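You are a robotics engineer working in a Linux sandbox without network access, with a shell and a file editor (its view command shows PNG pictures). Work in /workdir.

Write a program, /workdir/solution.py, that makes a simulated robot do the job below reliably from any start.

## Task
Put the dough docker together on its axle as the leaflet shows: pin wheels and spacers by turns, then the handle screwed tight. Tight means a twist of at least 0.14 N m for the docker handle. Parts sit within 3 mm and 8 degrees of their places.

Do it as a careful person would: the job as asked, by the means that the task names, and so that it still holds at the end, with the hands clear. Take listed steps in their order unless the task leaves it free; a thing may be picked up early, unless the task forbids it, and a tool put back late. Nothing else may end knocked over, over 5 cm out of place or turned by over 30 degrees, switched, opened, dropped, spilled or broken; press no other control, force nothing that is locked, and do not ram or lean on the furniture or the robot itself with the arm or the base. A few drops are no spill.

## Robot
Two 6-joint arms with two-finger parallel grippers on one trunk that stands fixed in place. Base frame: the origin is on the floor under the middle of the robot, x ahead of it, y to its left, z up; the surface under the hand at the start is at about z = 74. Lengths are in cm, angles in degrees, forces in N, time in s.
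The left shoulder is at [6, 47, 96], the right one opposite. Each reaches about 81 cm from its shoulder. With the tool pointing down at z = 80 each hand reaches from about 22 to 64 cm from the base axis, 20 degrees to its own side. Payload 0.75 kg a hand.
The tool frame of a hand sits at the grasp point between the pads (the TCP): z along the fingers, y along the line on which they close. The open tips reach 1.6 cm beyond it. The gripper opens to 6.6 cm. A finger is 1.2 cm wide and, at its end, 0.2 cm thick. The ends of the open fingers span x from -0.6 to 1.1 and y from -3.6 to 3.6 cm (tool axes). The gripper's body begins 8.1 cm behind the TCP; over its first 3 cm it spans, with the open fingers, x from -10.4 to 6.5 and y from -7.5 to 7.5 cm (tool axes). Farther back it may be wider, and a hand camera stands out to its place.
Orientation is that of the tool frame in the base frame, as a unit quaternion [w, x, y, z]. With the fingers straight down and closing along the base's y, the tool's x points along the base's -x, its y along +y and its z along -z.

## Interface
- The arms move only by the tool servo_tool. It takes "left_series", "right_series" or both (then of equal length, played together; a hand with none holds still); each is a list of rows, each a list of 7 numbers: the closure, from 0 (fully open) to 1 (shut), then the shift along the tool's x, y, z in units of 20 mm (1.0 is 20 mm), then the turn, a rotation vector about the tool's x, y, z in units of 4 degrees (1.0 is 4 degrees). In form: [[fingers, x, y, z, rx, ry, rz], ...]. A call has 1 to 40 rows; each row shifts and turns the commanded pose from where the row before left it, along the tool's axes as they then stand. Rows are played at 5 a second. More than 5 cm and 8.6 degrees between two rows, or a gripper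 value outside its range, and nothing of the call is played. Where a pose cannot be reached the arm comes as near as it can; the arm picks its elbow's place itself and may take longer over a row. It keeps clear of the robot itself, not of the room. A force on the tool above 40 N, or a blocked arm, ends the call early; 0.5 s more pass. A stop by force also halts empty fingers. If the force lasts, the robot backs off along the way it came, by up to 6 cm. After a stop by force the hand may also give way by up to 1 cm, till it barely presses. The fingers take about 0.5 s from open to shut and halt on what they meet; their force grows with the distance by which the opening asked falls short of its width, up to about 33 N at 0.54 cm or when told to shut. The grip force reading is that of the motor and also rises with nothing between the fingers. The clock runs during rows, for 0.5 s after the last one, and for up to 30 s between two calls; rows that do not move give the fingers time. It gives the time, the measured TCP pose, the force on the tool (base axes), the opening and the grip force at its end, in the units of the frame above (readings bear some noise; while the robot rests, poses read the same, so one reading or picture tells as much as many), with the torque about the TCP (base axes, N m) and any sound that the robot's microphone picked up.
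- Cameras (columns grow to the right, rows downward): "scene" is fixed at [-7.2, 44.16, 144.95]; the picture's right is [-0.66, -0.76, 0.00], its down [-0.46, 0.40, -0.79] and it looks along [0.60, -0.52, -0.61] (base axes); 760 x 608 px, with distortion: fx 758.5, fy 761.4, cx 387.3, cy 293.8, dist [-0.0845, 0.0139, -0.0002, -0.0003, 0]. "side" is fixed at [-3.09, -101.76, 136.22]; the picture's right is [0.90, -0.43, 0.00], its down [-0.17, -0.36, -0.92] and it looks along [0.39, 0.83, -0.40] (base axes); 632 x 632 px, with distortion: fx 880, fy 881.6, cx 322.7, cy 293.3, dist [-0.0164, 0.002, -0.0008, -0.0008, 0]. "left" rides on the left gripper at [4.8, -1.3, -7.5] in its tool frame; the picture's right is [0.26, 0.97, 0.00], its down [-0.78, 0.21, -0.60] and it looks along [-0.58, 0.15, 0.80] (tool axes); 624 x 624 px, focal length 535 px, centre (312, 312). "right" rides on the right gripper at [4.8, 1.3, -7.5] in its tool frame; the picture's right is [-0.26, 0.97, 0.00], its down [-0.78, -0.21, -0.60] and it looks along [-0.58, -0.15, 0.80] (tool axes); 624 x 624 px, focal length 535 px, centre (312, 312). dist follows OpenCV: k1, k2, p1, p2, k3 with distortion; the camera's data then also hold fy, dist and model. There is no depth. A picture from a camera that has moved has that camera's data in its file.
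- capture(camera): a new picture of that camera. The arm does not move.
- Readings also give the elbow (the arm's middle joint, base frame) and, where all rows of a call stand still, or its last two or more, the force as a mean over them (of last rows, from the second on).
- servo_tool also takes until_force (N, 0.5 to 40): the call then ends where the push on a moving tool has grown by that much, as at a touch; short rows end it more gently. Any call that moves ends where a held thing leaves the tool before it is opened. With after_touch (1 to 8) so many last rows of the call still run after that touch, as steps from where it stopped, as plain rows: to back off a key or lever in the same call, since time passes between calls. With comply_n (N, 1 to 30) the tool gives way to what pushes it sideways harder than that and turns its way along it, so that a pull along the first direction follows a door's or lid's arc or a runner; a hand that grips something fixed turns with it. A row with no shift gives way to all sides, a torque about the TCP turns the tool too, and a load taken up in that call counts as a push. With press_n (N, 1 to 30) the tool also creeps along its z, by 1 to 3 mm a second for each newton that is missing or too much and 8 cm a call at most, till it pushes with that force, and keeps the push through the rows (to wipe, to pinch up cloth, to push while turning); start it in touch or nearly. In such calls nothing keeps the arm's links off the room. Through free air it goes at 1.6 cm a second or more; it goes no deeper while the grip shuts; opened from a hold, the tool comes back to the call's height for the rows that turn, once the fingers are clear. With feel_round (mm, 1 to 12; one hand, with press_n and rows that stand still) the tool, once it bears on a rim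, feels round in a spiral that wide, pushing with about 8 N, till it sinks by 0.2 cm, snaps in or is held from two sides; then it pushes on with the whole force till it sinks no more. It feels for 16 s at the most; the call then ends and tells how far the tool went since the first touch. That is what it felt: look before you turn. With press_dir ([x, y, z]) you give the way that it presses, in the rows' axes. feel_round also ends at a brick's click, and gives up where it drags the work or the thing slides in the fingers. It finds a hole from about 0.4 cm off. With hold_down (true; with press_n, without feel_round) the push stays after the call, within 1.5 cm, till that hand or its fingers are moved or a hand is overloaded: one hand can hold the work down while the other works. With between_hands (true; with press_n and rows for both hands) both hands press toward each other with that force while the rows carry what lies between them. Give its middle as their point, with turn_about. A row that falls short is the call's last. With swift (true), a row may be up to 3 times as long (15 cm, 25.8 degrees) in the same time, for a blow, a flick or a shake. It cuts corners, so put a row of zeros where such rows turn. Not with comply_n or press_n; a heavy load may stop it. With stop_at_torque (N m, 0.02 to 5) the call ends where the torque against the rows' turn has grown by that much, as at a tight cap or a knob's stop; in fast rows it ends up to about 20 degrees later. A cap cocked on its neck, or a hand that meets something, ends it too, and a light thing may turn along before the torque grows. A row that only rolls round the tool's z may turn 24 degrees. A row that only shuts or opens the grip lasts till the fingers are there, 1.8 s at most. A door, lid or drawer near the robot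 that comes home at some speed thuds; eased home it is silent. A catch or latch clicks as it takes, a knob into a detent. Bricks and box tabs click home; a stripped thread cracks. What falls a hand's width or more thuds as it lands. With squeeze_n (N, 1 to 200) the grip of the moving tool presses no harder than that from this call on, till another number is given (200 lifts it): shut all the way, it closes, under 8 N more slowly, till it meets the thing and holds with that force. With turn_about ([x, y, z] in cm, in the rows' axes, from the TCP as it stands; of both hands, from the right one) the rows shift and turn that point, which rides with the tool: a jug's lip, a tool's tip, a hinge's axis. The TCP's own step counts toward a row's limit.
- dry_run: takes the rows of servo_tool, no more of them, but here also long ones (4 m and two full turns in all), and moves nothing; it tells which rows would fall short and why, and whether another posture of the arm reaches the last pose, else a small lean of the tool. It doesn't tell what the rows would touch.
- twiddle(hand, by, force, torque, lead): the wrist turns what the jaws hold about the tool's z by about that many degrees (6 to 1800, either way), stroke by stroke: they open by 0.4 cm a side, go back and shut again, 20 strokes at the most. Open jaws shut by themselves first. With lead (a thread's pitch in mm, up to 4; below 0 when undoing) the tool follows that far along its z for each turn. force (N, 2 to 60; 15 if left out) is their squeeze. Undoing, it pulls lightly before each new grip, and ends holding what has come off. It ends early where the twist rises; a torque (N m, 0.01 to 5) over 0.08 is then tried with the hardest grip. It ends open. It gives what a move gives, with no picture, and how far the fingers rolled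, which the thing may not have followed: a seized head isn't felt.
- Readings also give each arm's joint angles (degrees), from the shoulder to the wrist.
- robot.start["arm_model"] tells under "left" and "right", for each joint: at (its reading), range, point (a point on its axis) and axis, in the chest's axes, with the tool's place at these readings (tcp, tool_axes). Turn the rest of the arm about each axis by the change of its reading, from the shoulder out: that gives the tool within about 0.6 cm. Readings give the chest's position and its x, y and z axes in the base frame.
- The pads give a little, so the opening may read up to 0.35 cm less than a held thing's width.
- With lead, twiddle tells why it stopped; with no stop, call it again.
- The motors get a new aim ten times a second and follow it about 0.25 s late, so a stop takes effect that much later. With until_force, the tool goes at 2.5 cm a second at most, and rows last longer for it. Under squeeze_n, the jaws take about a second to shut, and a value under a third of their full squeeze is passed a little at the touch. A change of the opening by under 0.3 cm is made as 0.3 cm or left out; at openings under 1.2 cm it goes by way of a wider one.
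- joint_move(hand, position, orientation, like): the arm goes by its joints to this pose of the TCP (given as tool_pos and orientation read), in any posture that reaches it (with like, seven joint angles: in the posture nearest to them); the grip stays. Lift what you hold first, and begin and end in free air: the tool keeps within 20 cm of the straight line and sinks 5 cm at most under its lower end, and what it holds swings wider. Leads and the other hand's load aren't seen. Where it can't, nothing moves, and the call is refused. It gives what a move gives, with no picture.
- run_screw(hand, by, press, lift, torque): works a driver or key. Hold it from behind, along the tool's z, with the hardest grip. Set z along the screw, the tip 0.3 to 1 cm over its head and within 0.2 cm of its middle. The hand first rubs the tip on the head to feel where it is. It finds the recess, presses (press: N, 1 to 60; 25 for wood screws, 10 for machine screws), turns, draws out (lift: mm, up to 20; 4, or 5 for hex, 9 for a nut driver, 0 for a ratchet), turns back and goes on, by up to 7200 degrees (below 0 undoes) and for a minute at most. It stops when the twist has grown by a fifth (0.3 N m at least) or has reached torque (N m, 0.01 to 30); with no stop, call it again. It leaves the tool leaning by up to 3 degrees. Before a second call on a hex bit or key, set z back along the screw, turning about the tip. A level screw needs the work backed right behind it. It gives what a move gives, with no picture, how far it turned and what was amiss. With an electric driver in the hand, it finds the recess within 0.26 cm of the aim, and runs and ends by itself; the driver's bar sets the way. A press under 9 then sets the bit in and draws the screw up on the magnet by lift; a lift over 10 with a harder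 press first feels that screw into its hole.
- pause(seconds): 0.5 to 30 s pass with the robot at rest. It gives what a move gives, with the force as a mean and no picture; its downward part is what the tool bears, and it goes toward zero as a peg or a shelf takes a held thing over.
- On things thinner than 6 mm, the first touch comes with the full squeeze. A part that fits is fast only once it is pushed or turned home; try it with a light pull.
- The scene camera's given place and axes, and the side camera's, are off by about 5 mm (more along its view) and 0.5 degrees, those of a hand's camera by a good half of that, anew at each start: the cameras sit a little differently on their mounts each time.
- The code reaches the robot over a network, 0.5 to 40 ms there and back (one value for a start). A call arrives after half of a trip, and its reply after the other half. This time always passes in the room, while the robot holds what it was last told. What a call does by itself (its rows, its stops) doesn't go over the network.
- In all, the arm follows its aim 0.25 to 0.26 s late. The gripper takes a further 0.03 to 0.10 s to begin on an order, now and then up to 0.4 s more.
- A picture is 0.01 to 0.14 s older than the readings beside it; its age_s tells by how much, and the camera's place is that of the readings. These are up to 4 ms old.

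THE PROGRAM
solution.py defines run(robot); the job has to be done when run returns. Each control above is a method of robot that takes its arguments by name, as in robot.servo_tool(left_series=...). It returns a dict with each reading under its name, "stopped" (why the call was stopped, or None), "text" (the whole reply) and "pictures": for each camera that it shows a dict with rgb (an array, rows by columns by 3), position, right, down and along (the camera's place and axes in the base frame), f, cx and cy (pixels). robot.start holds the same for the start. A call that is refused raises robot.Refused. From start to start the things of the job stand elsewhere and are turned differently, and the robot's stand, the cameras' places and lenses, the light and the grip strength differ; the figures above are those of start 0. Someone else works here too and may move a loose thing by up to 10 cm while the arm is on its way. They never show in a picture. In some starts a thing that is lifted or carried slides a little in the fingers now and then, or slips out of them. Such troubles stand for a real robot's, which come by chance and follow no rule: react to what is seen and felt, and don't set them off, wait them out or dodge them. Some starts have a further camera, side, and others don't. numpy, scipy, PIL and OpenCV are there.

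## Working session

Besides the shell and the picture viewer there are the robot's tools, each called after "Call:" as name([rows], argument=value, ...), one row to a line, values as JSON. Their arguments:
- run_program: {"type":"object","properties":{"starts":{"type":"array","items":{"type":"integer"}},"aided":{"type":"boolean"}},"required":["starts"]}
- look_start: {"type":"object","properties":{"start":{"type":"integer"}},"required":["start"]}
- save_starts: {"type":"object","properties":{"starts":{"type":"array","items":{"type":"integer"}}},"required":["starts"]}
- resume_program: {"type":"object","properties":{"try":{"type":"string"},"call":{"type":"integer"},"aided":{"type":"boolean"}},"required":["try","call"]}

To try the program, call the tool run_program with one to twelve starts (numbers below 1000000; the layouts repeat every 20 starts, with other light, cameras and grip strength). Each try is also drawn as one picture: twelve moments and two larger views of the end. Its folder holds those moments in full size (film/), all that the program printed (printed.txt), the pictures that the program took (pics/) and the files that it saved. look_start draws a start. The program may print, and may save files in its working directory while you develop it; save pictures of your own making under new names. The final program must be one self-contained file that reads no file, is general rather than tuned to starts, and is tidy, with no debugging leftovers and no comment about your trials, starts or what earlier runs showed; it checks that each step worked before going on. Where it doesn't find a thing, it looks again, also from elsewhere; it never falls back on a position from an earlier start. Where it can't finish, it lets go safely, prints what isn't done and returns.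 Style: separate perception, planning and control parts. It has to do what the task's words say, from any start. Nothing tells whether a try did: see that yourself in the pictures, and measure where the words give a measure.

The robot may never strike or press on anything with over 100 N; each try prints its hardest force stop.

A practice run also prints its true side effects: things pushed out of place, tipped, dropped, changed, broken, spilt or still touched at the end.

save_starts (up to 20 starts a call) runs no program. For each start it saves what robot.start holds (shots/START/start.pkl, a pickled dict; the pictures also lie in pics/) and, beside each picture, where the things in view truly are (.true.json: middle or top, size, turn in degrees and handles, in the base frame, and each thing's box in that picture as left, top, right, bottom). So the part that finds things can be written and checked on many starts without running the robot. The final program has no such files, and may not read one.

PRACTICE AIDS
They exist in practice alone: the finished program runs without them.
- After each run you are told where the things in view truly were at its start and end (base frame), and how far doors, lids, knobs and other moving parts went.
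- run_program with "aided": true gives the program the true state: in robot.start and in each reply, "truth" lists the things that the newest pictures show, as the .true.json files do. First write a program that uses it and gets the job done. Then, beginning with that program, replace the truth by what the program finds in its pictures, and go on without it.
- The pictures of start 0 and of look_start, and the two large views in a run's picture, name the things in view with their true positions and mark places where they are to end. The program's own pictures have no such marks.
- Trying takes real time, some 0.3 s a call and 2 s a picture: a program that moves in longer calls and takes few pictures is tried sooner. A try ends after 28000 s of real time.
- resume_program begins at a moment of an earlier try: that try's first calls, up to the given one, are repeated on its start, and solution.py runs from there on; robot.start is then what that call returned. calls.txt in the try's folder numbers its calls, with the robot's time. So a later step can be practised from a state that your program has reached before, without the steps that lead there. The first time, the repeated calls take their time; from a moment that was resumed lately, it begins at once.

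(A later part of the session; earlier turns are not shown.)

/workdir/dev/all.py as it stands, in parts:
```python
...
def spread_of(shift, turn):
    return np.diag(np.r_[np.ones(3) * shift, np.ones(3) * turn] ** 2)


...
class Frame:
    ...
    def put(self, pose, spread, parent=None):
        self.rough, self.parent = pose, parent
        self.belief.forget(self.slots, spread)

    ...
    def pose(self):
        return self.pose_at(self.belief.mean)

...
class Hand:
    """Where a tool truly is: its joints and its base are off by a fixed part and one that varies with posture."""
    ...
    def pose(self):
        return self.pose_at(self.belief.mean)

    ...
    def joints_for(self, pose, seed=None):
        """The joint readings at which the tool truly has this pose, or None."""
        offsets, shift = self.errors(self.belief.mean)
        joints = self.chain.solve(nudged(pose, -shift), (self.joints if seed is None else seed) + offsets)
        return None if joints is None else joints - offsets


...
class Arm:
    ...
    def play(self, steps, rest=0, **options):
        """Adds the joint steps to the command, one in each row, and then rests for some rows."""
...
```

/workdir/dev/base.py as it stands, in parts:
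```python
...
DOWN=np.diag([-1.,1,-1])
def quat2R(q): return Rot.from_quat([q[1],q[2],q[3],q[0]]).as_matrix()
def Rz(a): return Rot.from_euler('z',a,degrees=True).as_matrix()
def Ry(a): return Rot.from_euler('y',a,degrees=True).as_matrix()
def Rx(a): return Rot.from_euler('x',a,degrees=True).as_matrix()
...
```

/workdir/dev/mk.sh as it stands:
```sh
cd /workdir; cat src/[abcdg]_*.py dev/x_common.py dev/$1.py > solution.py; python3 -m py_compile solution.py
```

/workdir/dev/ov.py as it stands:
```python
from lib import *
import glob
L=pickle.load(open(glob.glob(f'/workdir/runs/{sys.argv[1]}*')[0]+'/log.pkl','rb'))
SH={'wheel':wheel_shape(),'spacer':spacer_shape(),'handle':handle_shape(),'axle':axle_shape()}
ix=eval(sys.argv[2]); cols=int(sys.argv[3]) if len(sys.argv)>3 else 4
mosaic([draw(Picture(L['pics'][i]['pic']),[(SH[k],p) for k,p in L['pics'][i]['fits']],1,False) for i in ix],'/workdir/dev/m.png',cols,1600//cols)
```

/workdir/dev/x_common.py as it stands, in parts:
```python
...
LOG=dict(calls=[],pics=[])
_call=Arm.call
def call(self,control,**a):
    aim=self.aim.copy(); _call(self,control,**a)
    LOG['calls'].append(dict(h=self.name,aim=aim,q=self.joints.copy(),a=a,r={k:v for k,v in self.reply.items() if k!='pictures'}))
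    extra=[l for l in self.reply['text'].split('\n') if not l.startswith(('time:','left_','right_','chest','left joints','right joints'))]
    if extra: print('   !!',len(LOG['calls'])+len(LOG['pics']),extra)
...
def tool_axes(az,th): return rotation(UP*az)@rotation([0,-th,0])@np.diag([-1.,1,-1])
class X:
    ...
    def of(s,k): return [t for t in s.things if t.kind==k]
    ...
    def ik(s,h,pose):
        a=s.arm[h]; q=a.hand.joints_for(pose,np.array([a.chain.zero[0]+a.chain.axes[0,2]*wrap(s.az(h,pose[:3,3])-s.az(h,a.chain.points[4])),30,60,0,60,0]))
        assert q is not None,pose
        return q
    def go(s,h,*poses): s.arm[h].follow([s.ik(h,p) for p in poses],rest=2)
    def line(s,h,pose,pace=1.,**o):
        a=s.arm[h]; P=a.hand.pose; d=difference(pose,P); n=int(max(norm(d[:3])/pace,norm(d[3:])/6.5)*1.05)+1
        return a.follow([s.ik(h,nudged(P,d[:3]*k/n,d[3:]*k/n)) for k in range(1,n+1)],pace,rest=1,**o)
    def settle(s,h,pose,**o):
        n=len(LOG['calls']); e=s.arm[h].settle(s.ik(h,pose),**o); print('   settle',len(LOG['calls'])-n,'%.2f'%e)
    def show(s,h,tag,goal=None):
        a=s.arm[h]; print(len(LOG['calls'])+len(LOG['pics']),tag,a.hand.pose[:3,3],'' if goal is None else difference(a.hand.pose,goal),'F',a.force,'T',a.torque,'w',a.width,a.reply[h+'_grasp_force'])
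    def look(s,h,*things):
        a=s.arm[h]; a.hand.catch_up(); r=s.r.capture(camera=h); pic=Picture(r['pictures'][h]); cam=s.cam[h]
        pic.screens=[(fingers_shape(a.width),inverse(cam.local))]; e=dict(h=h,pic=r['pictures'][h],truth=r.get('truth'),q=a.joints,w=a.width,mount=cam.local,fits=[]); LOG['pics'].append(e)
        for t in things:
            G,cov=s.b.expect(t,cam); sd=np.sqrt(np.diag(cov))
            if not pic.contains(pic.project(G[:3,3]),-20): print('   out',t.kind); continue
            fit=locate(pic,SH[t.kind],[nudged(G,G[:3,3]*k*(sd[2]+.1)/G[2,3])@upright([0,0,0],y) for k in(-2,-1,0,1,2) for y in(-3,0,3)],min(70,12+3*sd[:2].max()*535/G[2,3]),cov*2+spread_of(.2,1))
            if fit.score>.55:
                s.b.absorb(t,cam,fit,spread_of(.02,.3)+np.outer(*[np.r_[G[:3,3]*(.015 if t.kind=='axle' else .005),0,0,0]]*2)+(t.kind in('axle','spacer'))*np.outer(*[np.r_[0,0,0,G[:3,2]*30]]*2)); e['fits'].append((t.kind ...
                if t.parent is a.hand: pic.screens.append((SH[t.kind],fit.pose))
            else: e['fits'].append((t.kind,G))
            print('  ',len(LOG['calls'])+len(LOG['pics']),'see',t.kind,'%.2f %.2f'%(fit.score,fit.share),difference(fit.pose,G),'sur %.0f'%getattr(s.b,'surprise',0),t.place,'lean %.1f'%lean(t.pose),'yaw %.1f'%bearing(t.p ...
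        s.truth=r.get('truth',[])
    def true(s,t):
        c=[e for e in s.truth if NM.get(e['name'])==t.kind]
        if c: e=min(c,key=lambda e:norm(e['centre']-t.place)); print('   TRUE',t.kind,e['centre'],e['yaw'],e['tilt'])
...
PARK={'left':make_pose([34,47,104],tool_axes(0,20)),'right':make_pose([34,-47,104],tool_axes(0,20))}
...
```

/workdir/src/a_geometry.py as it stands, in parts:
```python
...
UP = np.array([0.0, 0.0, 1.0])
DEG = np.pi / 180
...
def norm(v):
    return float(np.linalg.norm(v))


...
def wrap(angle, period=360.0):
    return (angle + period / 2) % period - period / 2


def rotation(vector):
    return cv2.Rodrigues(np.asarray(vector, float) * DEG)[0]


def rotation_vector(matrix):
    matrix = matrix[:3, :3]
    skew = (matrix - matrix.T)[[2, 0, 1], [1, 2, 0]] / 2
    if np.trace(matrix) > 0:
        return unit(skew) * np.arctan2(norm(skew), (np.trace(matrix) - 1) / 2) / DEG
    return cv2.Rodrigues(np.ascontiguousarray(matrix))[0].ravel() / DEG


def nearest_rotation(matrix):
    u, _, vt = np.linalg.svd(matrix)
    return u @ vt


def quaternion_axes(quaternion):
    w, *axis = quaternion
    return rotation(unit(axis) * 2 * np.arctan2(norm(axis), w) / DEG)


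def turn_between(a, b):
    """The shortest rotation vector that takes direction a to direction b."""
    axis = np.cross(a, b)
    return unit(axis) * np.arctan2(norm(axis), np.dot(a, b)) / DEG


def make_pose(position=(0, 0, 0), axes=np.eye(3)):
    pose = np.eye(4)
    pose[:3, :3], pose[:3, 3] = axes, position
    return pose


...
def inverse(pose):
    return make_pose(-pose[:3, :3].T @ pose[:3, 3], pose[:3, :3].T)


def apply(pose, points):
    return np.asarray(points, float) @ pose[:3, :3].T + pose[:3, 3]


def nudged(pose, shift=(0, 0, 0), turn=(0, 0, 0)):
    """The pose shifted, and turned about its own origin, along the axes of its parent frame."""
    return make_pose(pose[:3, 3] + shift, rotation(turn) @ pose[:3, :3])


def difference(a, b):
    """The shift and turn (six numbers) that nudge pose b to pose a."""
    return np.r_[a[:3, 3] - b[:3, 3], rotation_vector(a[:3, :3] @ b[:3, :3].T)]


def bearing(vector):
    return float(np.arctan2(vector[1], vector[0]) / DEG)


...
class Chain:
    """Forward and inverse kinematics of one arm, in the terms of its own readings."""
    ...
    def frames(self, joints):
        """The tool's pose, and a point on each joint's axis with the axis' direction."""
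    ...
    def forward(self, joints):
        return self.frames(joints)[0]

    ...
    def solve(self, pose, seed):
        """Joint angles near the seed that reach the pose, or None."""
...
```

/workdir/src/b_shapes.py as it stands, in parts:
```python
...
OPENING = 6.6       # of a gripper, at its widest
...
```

```bash
cd /workdir; head -30 runs/009_start9/printed.txt | cut -c1-170;  python3 dev/ov.py 009_start9 "range(0,10)"
```

```text
   3 see axle 0.48 0.96 [ 0.11  0.17  0.29  0.42 -3.97  1.93] sur 0 [ 45.5 -15.5  95. ] lean 0.0 yaw -90.0
   5 see axle 0.94 0.37 [-0.17 -0.31 -0.08  1.41  2.43  0.76] sur 2 [ 45.63 -15.73  95.  ] lean 0.1 yaw -89.9
   7 see handle 0.86 0.86 [-0.    0.36  0.47 -2.15 -1.49  0.68] sur 5 [ 53.86 -40.65  79.8 ] lean 0.2 yaw -124.6
   9 see handle 0.80 0.92 [ 0.06  0.1  -0.07 -0.01 -0.17  0.02] sur 1 [ 53.93 -40.59  79.8 ] lean 0.2 yaw -124.3
11 at [ 53.88 -40.46  82.72] [ 0.02  0.08  0.08 -0.1   0.31  0.24] F [-3.2 -1.9  1.1] T [-0.02  0.04 -0.02] w 6.6 0.1
   settle 6 0.04
18 shut [ 53.95 -40.6   82.87] [ 0.09 -0.06  0.22 -0.4  -0.01  0.27] F [-0.3 -0.4  0.4] T [ 0.02 -0.03  0.04] w 2.52 22.5
   19 see handle 0.78 0.88 [ 0.01  0.06  0.06 -0.08 -0.99  0.57] sur 0 [ 53.99 -40.64  79.83] lean 0.2 yaw -125.4
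   21 see handle 0.84 0.87 [ 0.01 -0.02 -0.03  0.9   0.34 -0.1 ] sur 0 [ 53.61 -40.71  82.39] lean 0.8 yaw -125.2
   TRUE handle [53.4, -40.6, 82.4] -123.0 0
   23 see handle 0.83 0.87 [ 0.   -0.    0.01  0.21  0.09 -0.08] sur 0 [ 43.03 -17.95 100.35] lean 0.3 yaw -52.5
   23 see axle 0.00 0.00 [-0.02  0.32 -0.71 -0.33 -2.75  1.14] sur 0 [ 45.56 -15.55  95.  ] lean 0.1 yaw -89.9
   24 see handle 0.79 1.00 [-1.27 -0.48  0.35 -0.79 -0.59  5.75] sur 8 [ 43.05 -18.12 100.41] lean 1.1 yaw -51.7
   24 see axle 0.70 1.00 [ 0.13 -0.02  0.    0.57 -0.29 -0.22] sur 1 [ 45.7  -15.57  95.  ] lean 0.2 yaw -89.9
   settle 10 0.10
   36 see handle 0.78 1.00 [-0.01  0.01  0.32  0.19 -0.43  0.46] sur 2 [ 45.82 -15.63  99.11] lean 0.3 yaw -52.4
   36 see axle 0.70 1.00 [ 0.01  0.02 -0.27 -0.48  0.82 -0.36] sur 0 [ 45.78 -15.58  95.  ] lean 0.2 yaw -89.8
   TRUE handle [45.6, -15.5, 99.0] -52.0 0
   TRUE axle [45.5, -15.5, 84.9] -90.0 0
   settle 5 0.03
41 hover [ 45.78 -15.6  102.11] [ 0.02 -0.01  0.02  0.2   0.11  0.02] F [-2.6 -2.3 -2. ] T [ 0.03 -0.07 -0.02] w 2.52 22.4
   !! 42 ["stopped in row 7 (right hand): the force on the tool changed by as much as was asked; the commanded pose now lies on the row's line, as far along as the tool g
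42 in [ 46.26 -15.33 101.94] [ 0.5   0.26  0.09  1.1  -1.57  0.02] F [-1.8 -0.6  2.7] T [-0.05  0.01  0.01] w 2.52 22.3
turned -44.8 F [-2.4 -3.4  8. ] T [-0.04  0.09  0.08] 2.52
   !! 44 ['heard: thud']
turned -43.9 F [-2.9 -3.9 -1.3] T [0.04 0.03 0.  ] 0.0
turned -44.0 F [-2.2 -3.  -1.4] T [0.03 0.01 0.01] 0.0
turned -44.0 F [-3.5 -2.5 -0.6] T [0.01 0.03 0.04] 0.0
turned -44.1 F [-3.5 -2.7 -1.6] T [ 0.03 -0.01  0.  ] 0.0
turned -44.1 F [-2.1 -3.6 -1.8] T [-0.02  0.03  0.  ] 0.0
```

View /workdir/dev/m.png

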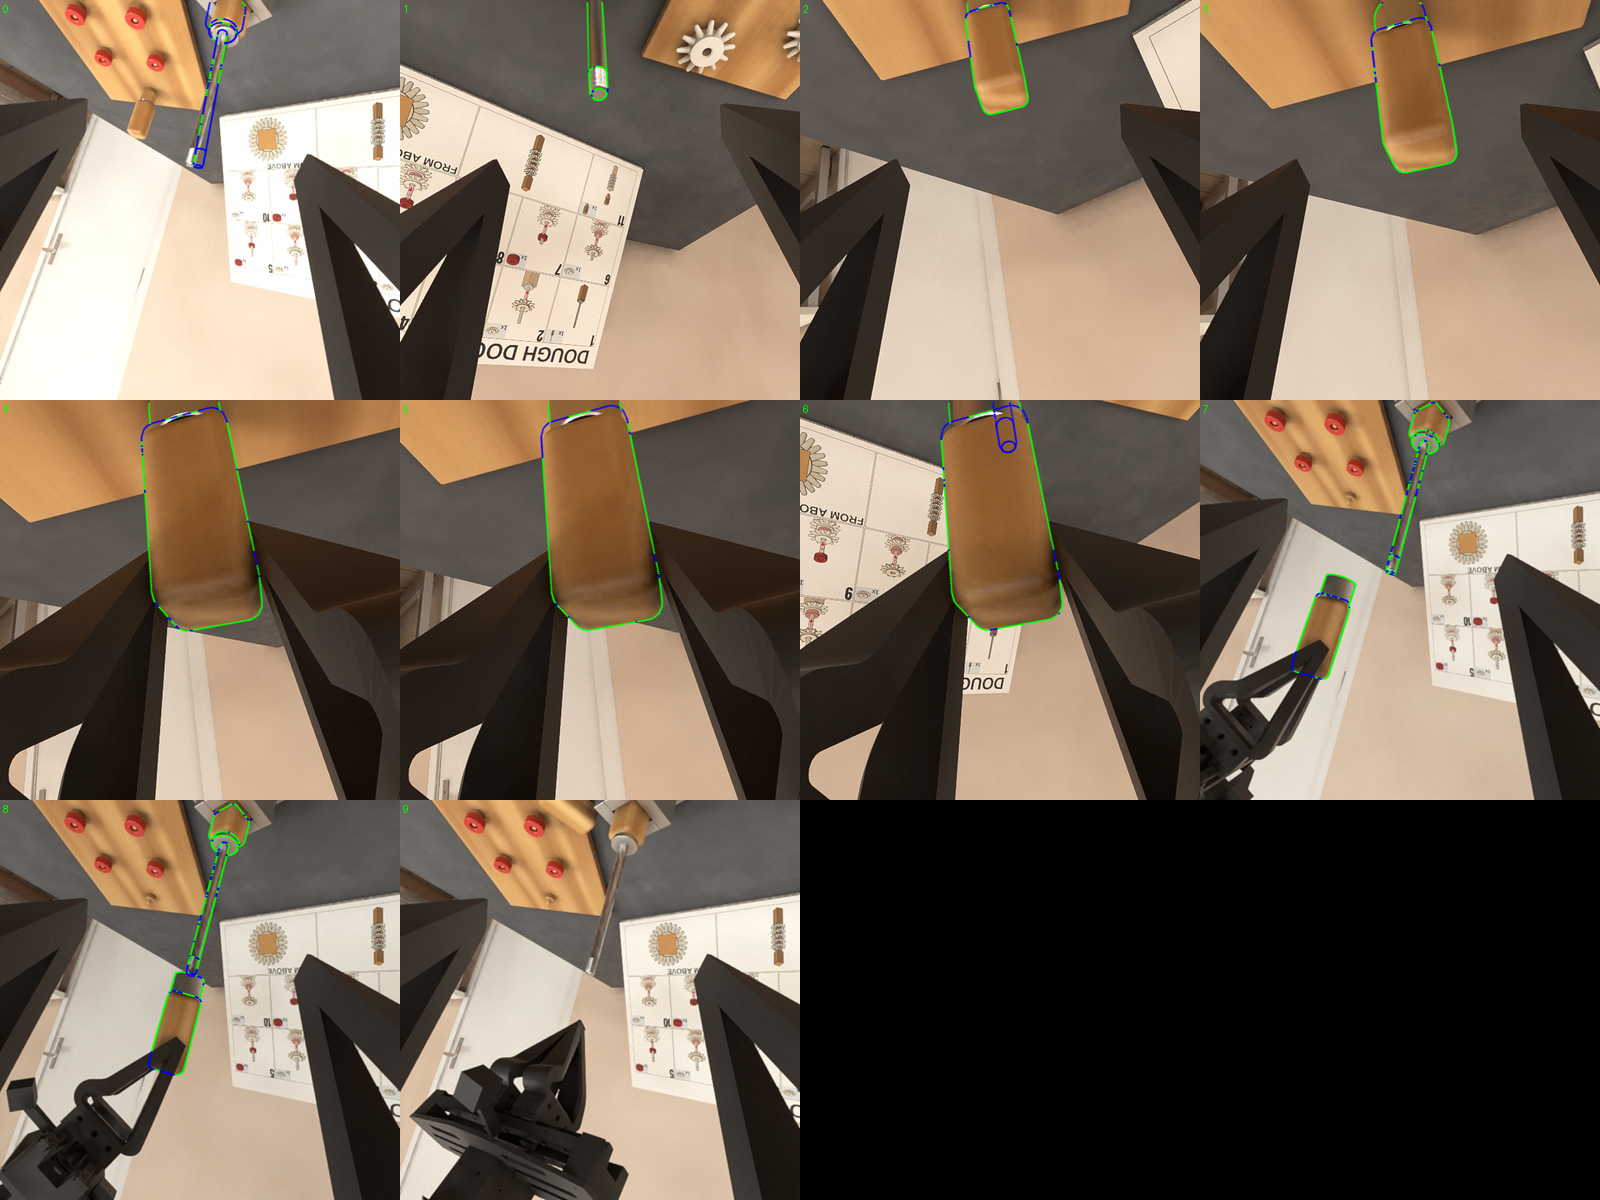

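```bash
cd /workdir; cat > src/g_control.py <<'E'
# ======================================================================================
# Control
# ======================================================================================


class Trouble(Exception):
    """A step did not work out."""


class Play:
    """Friction makes a soft joint stand still while its command crosses a band; this tracks and learns the bands."""
    USUAL = np.array([0.42, 1.4, 0.7, 0.25, 0.25, 0.25])

    def __init__(self):
        self.band = self.USUAL.copy()
        self.slack, self.side = np.zeros(6), np.zeros(6)

    def centre(self):
        self.slack, self.side = np.zeros(6), np.zeros(6)

    def lengthen(self, steps):
        """The commanded steps that make the joints take the wanted ones."""
        slack, commands = self.slack, []
        for step in steps:
            way = np.sign(step) * (np.abs(step) > 0.015)
            extra = way * np.maximum(0.45 * self.band - way * slack, 0)
            slack = np.where(way, way * self.band / 2, slack)
            commands.append(step + extra)
        return commands

    def note(self, commands, moved):
        """Takes in how far the joints have moved under some commanded steps."""
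        total, way = np.sum(commands, axis=0), np.zeros(6)
        for command in commands:
            way = np.where(np.abs(command) > 0.015, np.sign(command), way)
        one_way = np.abs(commands).sum(axis=0) < np.abs(total) + 0.05
        followed = (way * moved > 0.06) | ~one_way
        slack = self.slack + total - moved
        turned_back = followed & one_way & (way * self.side < 0) & (np.abs(moved).max() < 6)
        self.band += turned_back * np.clip(0.4 * (way * slack - self.band / 2), -0.2, 0.2)
        self.band = np.clip(self.band, 0.4 * self.USUAL, 1.9 * self.USUAL)
        self.slack = np.where(followed, way * self.band / 2, slack)
        self.side = np.where(followed, way, self.side)


class Arm:
    """Moves one arm and its gripper. Every move starts from the readings, so errors do not add up."""
    SAG = np.array([0.0, 1.0, 0.3, 0.0, 0.0, 0.0])      # how far the joints hang beyond their commands
    GUARD = 14                                          # N

    def __init__(self, robot, name, belief):
        start = robot.start
        self.robot, self.name, self.other = robot, name, None
        self.chain = Chain(start["arm_model"][name],
                           make_pose(start["chest position"], nearest_rotation(np.array(start["chest axes"]).T)))
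        self.hand = Hand(belief, self.chain, self.chain.zero)
        self.play, self.closure = Play(), 0.0
        self.read(start)

    @property
    def joints(self):
        return self.hand.joints

    @property
    def tool(self):
        return self.hand.pose

    def read(self, reply):
        """Takes in a reply; the coarse joint readings are sharpened with the reading of the tool's pose."""
        def reading(key):
            return np.array(reply[f"{self.name}_{key}"], float)
        joints = reading("joint angles")[self.chain.used]
        tool, slope = self.chain.slope(joints)
        miss = difference(make_pose(reading("tool_pos"), quaternion_axes(reading("orientation"))), tool)
        self.hand.joints = joints + slope.T @ np.linalg.solve(slope @ slope.T + spread_of(0.5, 2.0), miss)
        self.width, self.force, self.torque = float(reading("width")), reading("force"), reading("ft_torque")
        self.reply = reply

    def call(self, control, **arguments):
        try:
            reply = getattr(self.robot, control)(**arguments)
        except self.robot.Refused as refusal:
            raise Trouble(f"the robot refused a move ({refusal})") from refusal
        self.read(reply)
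        self.other.read(reply)
        return reply

    def step(self, steps, rest=1, **options):
        """Takes one joint step in each row and then rests for some rows; tells whether nothing stopped it."""
        commands = self.play.lengthen(steps) + [np.zeros(6)] * rest
        before = self.joints
        aims = before + self.play.slack - self.SAG + np.cumsum([np.zeros(6), *commands], axis=0)
        changes = [inverse(a) @ b for a, b in itertools.pairwise(map(self.chain.forward, aims))]
        rows = [np.r_[self.closure, change[:3, 3] / 2, rotation_vector(change) / 4].tolist() for change in changes]
        if self.call("servo_tool", **{f"{self.name}_series": rows}, **options)["stopped"]:
            self.play.centre()
            return False
        self.play.note(commands, self.joints - before)
        return True

    def follow(self, path, pace=3.0, turn_pace=7.0, **options):
        """Goes through the postures at so many cm and degrees a row; tells whether nothing stopped it."""
        steps = []
        for start, end in itertools.pairwise([self.joints, *path]):
            poses = map(self.chain.forward, np.linspace(start, end, 5))
            quarters = [difference(b, a) for a, b in itertools.pairwise(poses)]
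            count = int(4 * max(max(norm(way[:3]) / pace, norm(way[3:]) / turn_pace) for way in quarters)) + 1
            steps += [(end - start) / count] * count
        return all(self.step(steps[first:first + 36], **options) for first in range(0, len(steps), 36))

    def posture_for(self, tool):
        joints = self.hand.joints_for(tool)
        if joints is None:
            raise Trouble("a place is out of reach")
        return joints

    def glide(self, goal, leg=2.6, pace=0.7):
        """Takes the tool along a straight line in short legs; tells whether nothing held it up."""
        start = self.tool
        way = difference(goal, start)
        legs = int(norm(way[:3]) / leg) + 1
        for done in range(legs):
            poses = [nudged(start, *(way * (done + share) / legs).reshape(2, 3)) for share in (0.5, 1.0)]
            self.follow([self.posture_for(pose) for pose in poses], pace, until_force=self.GUARD)
            if norm(difference(poses[-1], self.tool)[:3]) > 0.9:
                return False
        return True

    def settle(self, goal, point=(0, 0, 0), within=(0.1, 0.1, 0.1), tries=10):
        """Creeps up on a pose till a point of the tool is in its place; tells whether it got there."""
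        posture = self.posture_for(goal)
        wanted = apply(self.chain.forward(posture), point)
        push = np.zeros(6)
        for turn in range(tries + 1):
            tool, points, directions = self.chain.frames(self.joints)
            miss, step = (wanted - apply(tool, point)) / within, posture - self.joints
            step[3:] *= np.abs(step[3:]) > 0.6 + 0.2 * turn
            if turn == tries or (norm(miss) < 1 and not step[3:].any()):
                break
            slope = (np.cross(directions, apply(tool, point) - points) * DEG / within).T
            step[:3] = self.least_stir(slope[:, :3], miss - slope[:, 3:] @ step[3:])
            before = self.joints
            self.step([step + push * np.sign(step)])
            push = 0.08 * self.play.band * (np.abs(self.joints - before) < 0.4 * np.abs(step))
        return norm(miss) < 2

    def least_stir(self, slope, miss):
        """Steps of the first three joints that undo most of a miss and turn as few of them back as may be."""
        options = []
        for used in itertools.product((0, 1), repeat=3):
            step = np.linalg.lstsq(slope * used, miss, rcond=None)[0] * used
            stir = 0.1 * sum(used) + 0.25 * np.sum(step * self.play.side[:3] < 0)
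            options.append((norm(slope @ step - miss) ** 2 + stir, step))
        return min(options, key=lambda option: option[0])[1]

    def open(self, width=OPENING):
        self.closure = float(np.clip(1 - width / OPENING, 0, 1))
        self.step([], rest=3)

    def shut(self, squeeze):
        self.closure = 1.0
        self.step([], rest=5, squeeze_n=squeeze)


E
python3 - <<'E'
s=open('/workdir/dev/x_common.py').read()
s=s.replace("aim=self.aim.copy(); _call(self,control,**a)","R=_call(self,control,**a)").replace("aim=aim,","band=self.play.band.copy(),").replace("extra)\nArm.call","extra)\n    return R\nArm.call")
s=s.replace("e=s.arm[h].settle(s.ik(h,pose),**o); print('   settle',len(LOG['calls'])-n,'%.2f'%e)","e=s.arm[h].settle(pose,**o); print('settle',len(LOG['calls'])-n,e,end='; ')")
s=s.replace("            print('  ',len(LOG['calls'])+len(LOG['pics']),'see'","            if fit.score<.6: print('  ',len(LOG['calls'])+len(LOG['pics']),'see'")
open('/workdir/dev/x_common.py','w').write(s)
E
cat > dev/x5.py <<'E'
def main(x):
    W=sorted(x.of('wheel'),key=lambda t:norm(t.place-x.arm['right'].chain.shoulder)); S=sorted(x.of('spacer'),key=lambda t:-norm(t.place-x.arm['right'].chain.shoulder))
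    x.go('left',PARK['left'])
    probe(x,'right',S[0],20,0,20,.7,[(.15,0),(0,.2),(-.25,0),(0,-.3),(.4,0),(-.7,0)]); probe(x,'right',W[0],30,15,20,1.1,[(.15,0),(0,.2),(-.25,0),(0,-.3),(.4,0),(-.7,0)])
    probe(x,'right',x.of('handle')[0],15,0,25,1.1,[(0,0),(.1,0),(-.1,0),(0,.15),(0,-.15),(.2,0),(-.2,0),(0,.3)])
    print(x.arm['right'].play.band); print('.\n'*1500)
def probe(x,h,w,th,phase,squeeze,depth,offs):
    a=x.arm[h]; A=x.axle; H=w.kind=='handle'
    def grasp():
        az=x.az(h,w.place)
        if w.kind!='spacer': az+=wrap(bearing(w.pose[:,0])+phase-az,90 if H else 30)
        return make_pose(w.place+UP*2*H,tool_axes(az,th))@make_pose([-.255,0,depth-1.6])
    back=lambda P,d:P@make_pose([0,0,-d])
    x.go(h,nudged(back(grasp(),6),UP*18),back(grasp(),12)@make_pose([2*H,0,0])); x.look(h,w)
    x.go(h,back(grasp(),4.5)); x.look(h,w)
    a.glide(grasp()); x.settle(h,grasp()); a.shut(squeeze)
    hold=lambda:w.put(inverse(a.hand.pose)@w.pose,[.3]*3+[6]*3,a.hand)
    hold(); a.glide(nudged(a.hand.pose,UP*2.5)); hold(); x.look(h,w)
    def over(z,off=(0,0)):
        az=x.az(h,A.place)-bearing(np.cross(a.hand.pose[:3,1],UP)); ax=A.pose[:3,2]
        R=rotation(UP*az)@w.pose[:3,:3]; R=rotation(turn_between(R[:,2],ax))@R
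        return make_pose(A.place+ax*z+rotation(UP*x.az(h,A.place))@[*off,0],R)@inverse(w.local)
    half={'wheel':.7,'spacer':.5,'handle':3.8}[w.kind]
    x.go(h,nudged(back(a.hand.pose,4),UP*18),over(half+1.5,(-4,3.5*H))); hold(); x.look(h,w,A)
    for off in offs+[(0,0)]:
        x.go(h,over(half+1.2,(-3,3.5)) if H else over(half+2.5)); hold(); x.look(h,w,A); print('\nOFF',w.kind,off,A.place)
        pt=apply(w.local,[0,0,-half])
        a.glide(over(half+1,off)); a.glide(over(half+.5,off)); x.settle(h,over(half+.35,off),point=pt,within=(.07,.07,.15)); x.settle(h,over(half+.1,off),point=pt,within=(.06,.06,.1)); x.look(h); x.true(w); x.true(A); g=over(half-.7,off); L=w.local
        a.glide(g,pace=.15); x.show(h,'in',g); hold(); x.look(h,w); x.true(w); print('   slid',difference(w.local,L))
        if off is not offs[0] and off==(0,0): break
        a.glide(nudged(g,UP*2.5))
    if not H: a.glide(over(-3))
    a.open(); x.line(h,back(a.hand.pose,8))
E
sed -i 's/for off in offs+\[(0,0)\]:/for n,off in enumerate(offs+[(0,0)]):/; s/if off is not offs\[0\] and off==(0,0): break/if n==len(offs): break/' dev/x5.py; sh dev/mk.sh x5
```

```text
(no output)
```

Call:
run_program(starts=[9], aided=true)

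```text
start 9: the program ran to its end; ended at 497 s after 432 calls; force stops 0; side effects: none; picture: runs/010_start9/film.png
truly, at the start (base frame, cm): pin wheel middle [32.0, -3.7, 76.7], turned -81.0 degrees; spacer middle [42.5, -28.4, 76.5], turned -33.0 degrees; pin wheel middle [40.7, -2.4, 76.7], turned -70.0 degrees; spacer middle [38.1, -35.1, 76.5], turned -33.0 degrees; pin wheel middle [49.4, -1.0, 76.7], turned -59.0 degrees; spacer middle [48.8, -32.5, 76.5], turned -33.0 degrees; pin wheel middle [35.0, 6.1, 76.7], turned -48.0 degrees; spacer middle [44.4, -39.2, 76.5], turned -33.0 degrees; pin wheel middle [43.7, 7.4, 76.7], turned -37.0 degrees; docker handle middle [53.7, -40.5, 79.8], turned -123.0 degrees; docker axle middle [45.5, -15.5, 84.9], turned -90.0 degrees; peg board middle [40.0, 2.2, 75.4], turned -81.0 degrees; peg board middle [47.0, -36.1, 75.4], turned -123.0 degrees
truly, at the end (base frame, cm): pin wheel middle [45.5, -15.5, 84.1], turned -104.0 degrees; spacer middle [42.5, -28.4, 76.5], turned -33.0 degrees; pin wheel middle [40.7, -2.4, 76.7], turned -70.0 degrees; spacer middle [38.1, -35.1, 76.5], turned -33.0 degrees; pin wheel middle [49.4, -1.0, 76.7], turned -59.0 degrees; spacer middle [45.5, -15.5, 82.9], turned -18.0 degrees; pin wheel middle [35.0, 6.0, 76.7], turned -48.0 degrees; spacer middle [44.4, -39.2, 76.5], turned -33.0 degrees; pin wheel middle [43.7, 7.4, 76.7], turned -37.0 degrees; docker handle middle [45.5, -15.5, 97.9], turned -51.0 degrees; docker axle middle [45.5, -15.5, 84.9], turned -90.0 degrees; peg board middle [40.0, 2.2, 75.4], turned -81.0 degrees; peg board middle [47.0, -36.1, 75.4], turned -123.0 degrees; docker leaflet middle [77.4, -15.9, 87.3], turned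 -97.0 degrees

.
.
.
.
.
.
.
.
.
.
.
.
.
.
.
.
.
.
.
.
.
.
.
.
.
.
.
.
.
.
.
.
.
.
.
.
.
.
.
.
.
.
.
.
.
.
.
.
.
.
.
.
.
.
.
.
.
.
.
.
.
.
.
.
.
.
.
.
.
.
.
.
.
.
.
.
.
.
.
.
.
.
.
.
.
.
.
.
.
.
.
.
.
.
.
.
.
.
.
.
.
.
.
.
.
.
.
.
.
.
.
.
.
.
.
.
.
.
.
.
.
.
.
.
.
.
.
.
.
.
.
.
.
.
.
.
.
.
.
.
.
.
.
.
.
.
.
.
.
.
.
.
.
.
.
.
.
.
.
.
.
.
.
.
.
.
.
.
.
.
.
.
.
.
.
.
.
.
.
.
.
.
.
.
.
.
.
.
.
.
.
.
.
.
.
.
.
.
.
.
.
.
.
.
.
.
.
.
.
.
.
.
.
.
.
.
.
.
.
.
.
.
.
.
.
.
.
.
.
.
.
.
.
.
.
.
.
.
.
.
.
.
.
.
.
.
.
.
.
.
.
.
.
.
.
.
.
.
.
.
.
.
.
.
.
.
.
.
.
.
.
.
.
.
.
.
.
.
.
.
.
.
.
.
.
.
.
.
.
.
.
.
.
.
.
.
.
.
.
.
.
.
.
.
.
.
.
.
.
.
.
.
.
.
.
.
.
.
.
.
.
.
.
.
.
.
.
.
.
.
.
.
.
.
.
.
.
.
.
.
.
.
.
.
.
.
.
.
.
.
.
.
.
.
.
.
.
.
.
.
.
.
.
.
.
.
.
.
.
.
.
.
.
.
.
.
.
.
.
.
.
.
.
.
.
.
.
.
.
.
.
.
.
.
.
.
.
.
.
.
.
.
.
.
.
.
.
.
.
.
.
.
.
.
.
.
.
.
.
.
.
.
.
.
.
.
.
.
.
.
.
.
.
.
.
.
.
.
.
.
.
.
.
.
.
.
.
.
.
.
.
.
.
.
.
.
.
.
.
.
.
.
.
.
.
.
.
.
.
.
.
.
.
.
.
.
.
.
.
.
.
.
.
.
.
.
.
.
.
.
.
.
.
.
.
.
.
.
.
.
.
.
.
.
.
.
.
.
.
.
.
.
.
.
.
.
.
.
.
.
.
.
.
.
.
.
.
.
.
.
.
.
.
.
.
.
.
.
.
.
.
.
.
.
.
.
.
.
.
.
.
.
.
.
.
.
.
.
.
.
.
.
.
.
.
.
.
.
.
.
.
.
.
.
.
.
.
.
.
.
.
.
.
.
.
.
.
.
.
.
.
.
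.
.
.
.
.
.
.
.
.
.
.
.
.
.
.
.
.
.
.
.
.
.
.
.
.
.
.
.
.
.
.
.
.
.
.
.
.
.
.
.
.
.
.
.
.
.
.
.
.
.
.
.
.
.
.
.
.
.
.
.
.
.
.
.
.
.
.
.
.
.
.
.
.
.
.
.
.
.
.
.
.
.
.
.
.
.
.
.
.
.
.
.
.
.
.
.
.
.
.
.
.
.
.
.
.
.
.
.
.
.
.
.
.
.
.
.
.
.
.
.
.
.
.
.
.
.
.
.
.
.
.
.
.
.
.
.
.
.
.
.
.
.
.
.
.
.
.
.
.
.
.
.
.
.
.
.
.
.
.
.
.
.
.
.
.
.
.
.
.
.
.
.
.
.
.
.
.
.
.
.
.
.
.
.
.
.
.
.
.
.
.
.
.
.
.
.
.
.
.
.
.
.
.
.
.
.
.
.
.
.
.
.
.
.
.
.
.
.
.
.
.
.
.
.
.
.
.
.
.
.
.
.
.
.
.
.
.
.
.
.
.
.
.
.
.
.
.
.
.
.
.
.
.
.
.
.
.
.
.
.
.
.
.
.
.
.
.
.
.
.
.
.
.
.
.
.
.
.
.
.
.
.
.
.
.
.
.
.
.
.
.
.
.
.
.
.
.
.
.
.
.
.
.
.
.
.
.
.
.
.
.
.
.
.
.
.
.
.
.
.
.
.
.
.
.
.
.
.
.
.
.
.
.
.
.
.
.
.
.
.
.
.
.
.
.
.
.
.
.
.
.
.
.
.
.
.
.
.
.
.
.
.
.
.
.
.
.
.
.
.
.
.
.
.
.
.
.
.
.
.
.
.
.
.
.
.
.
.
.
.
.
.
.
.
.
.
.
.
.
.
.
.
.
.
.
.
.
.
.
.
.
.
.
.
.
.
.
.
.
.
.
.
.
.
.
.
.
.
.
.
.
.
.
.
.
.
.
.
.
.
.
.
.
.
.
.
.
.
.
.
.
.
.
.
.
.
.
.
.
.
.
.
.
.
.
.
.
.
.
.
.
.
.
.
.
.
.
.
.
.
.
.
.
.
.
.
.
.
.
.
.
.
.
.
.
.
.
.
.
.
.
.
.
.
.
.
.
.
.
.
.
.
.
.
.
.
.
.
.
.
.
.
.
.
.
.
.
.
.
.
.
.
.
.
.
.
.
.
.
.
.
.
.
.
.
.
.
.
.
.
.
.
.
.
.
.
.
.
.
.
.
.
.
.
.
.
.
.
.
.
.
.
.
.
.
.
.
.
.
.
.
.
.
.
.
.
.
.
.
.
.
.
.
.
.
.
.
.
.
.
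.
.
.
.
.
.
.
.
.
.
.
.
.
.
.
.
.
.
.
.
.
.
.
.
.
.
.
.
.
.
.
.
.
.
.
.
.
.
.
.
.
.
.
.
.
.
.
.
.
.
.
.
.
.
.
.
.
```

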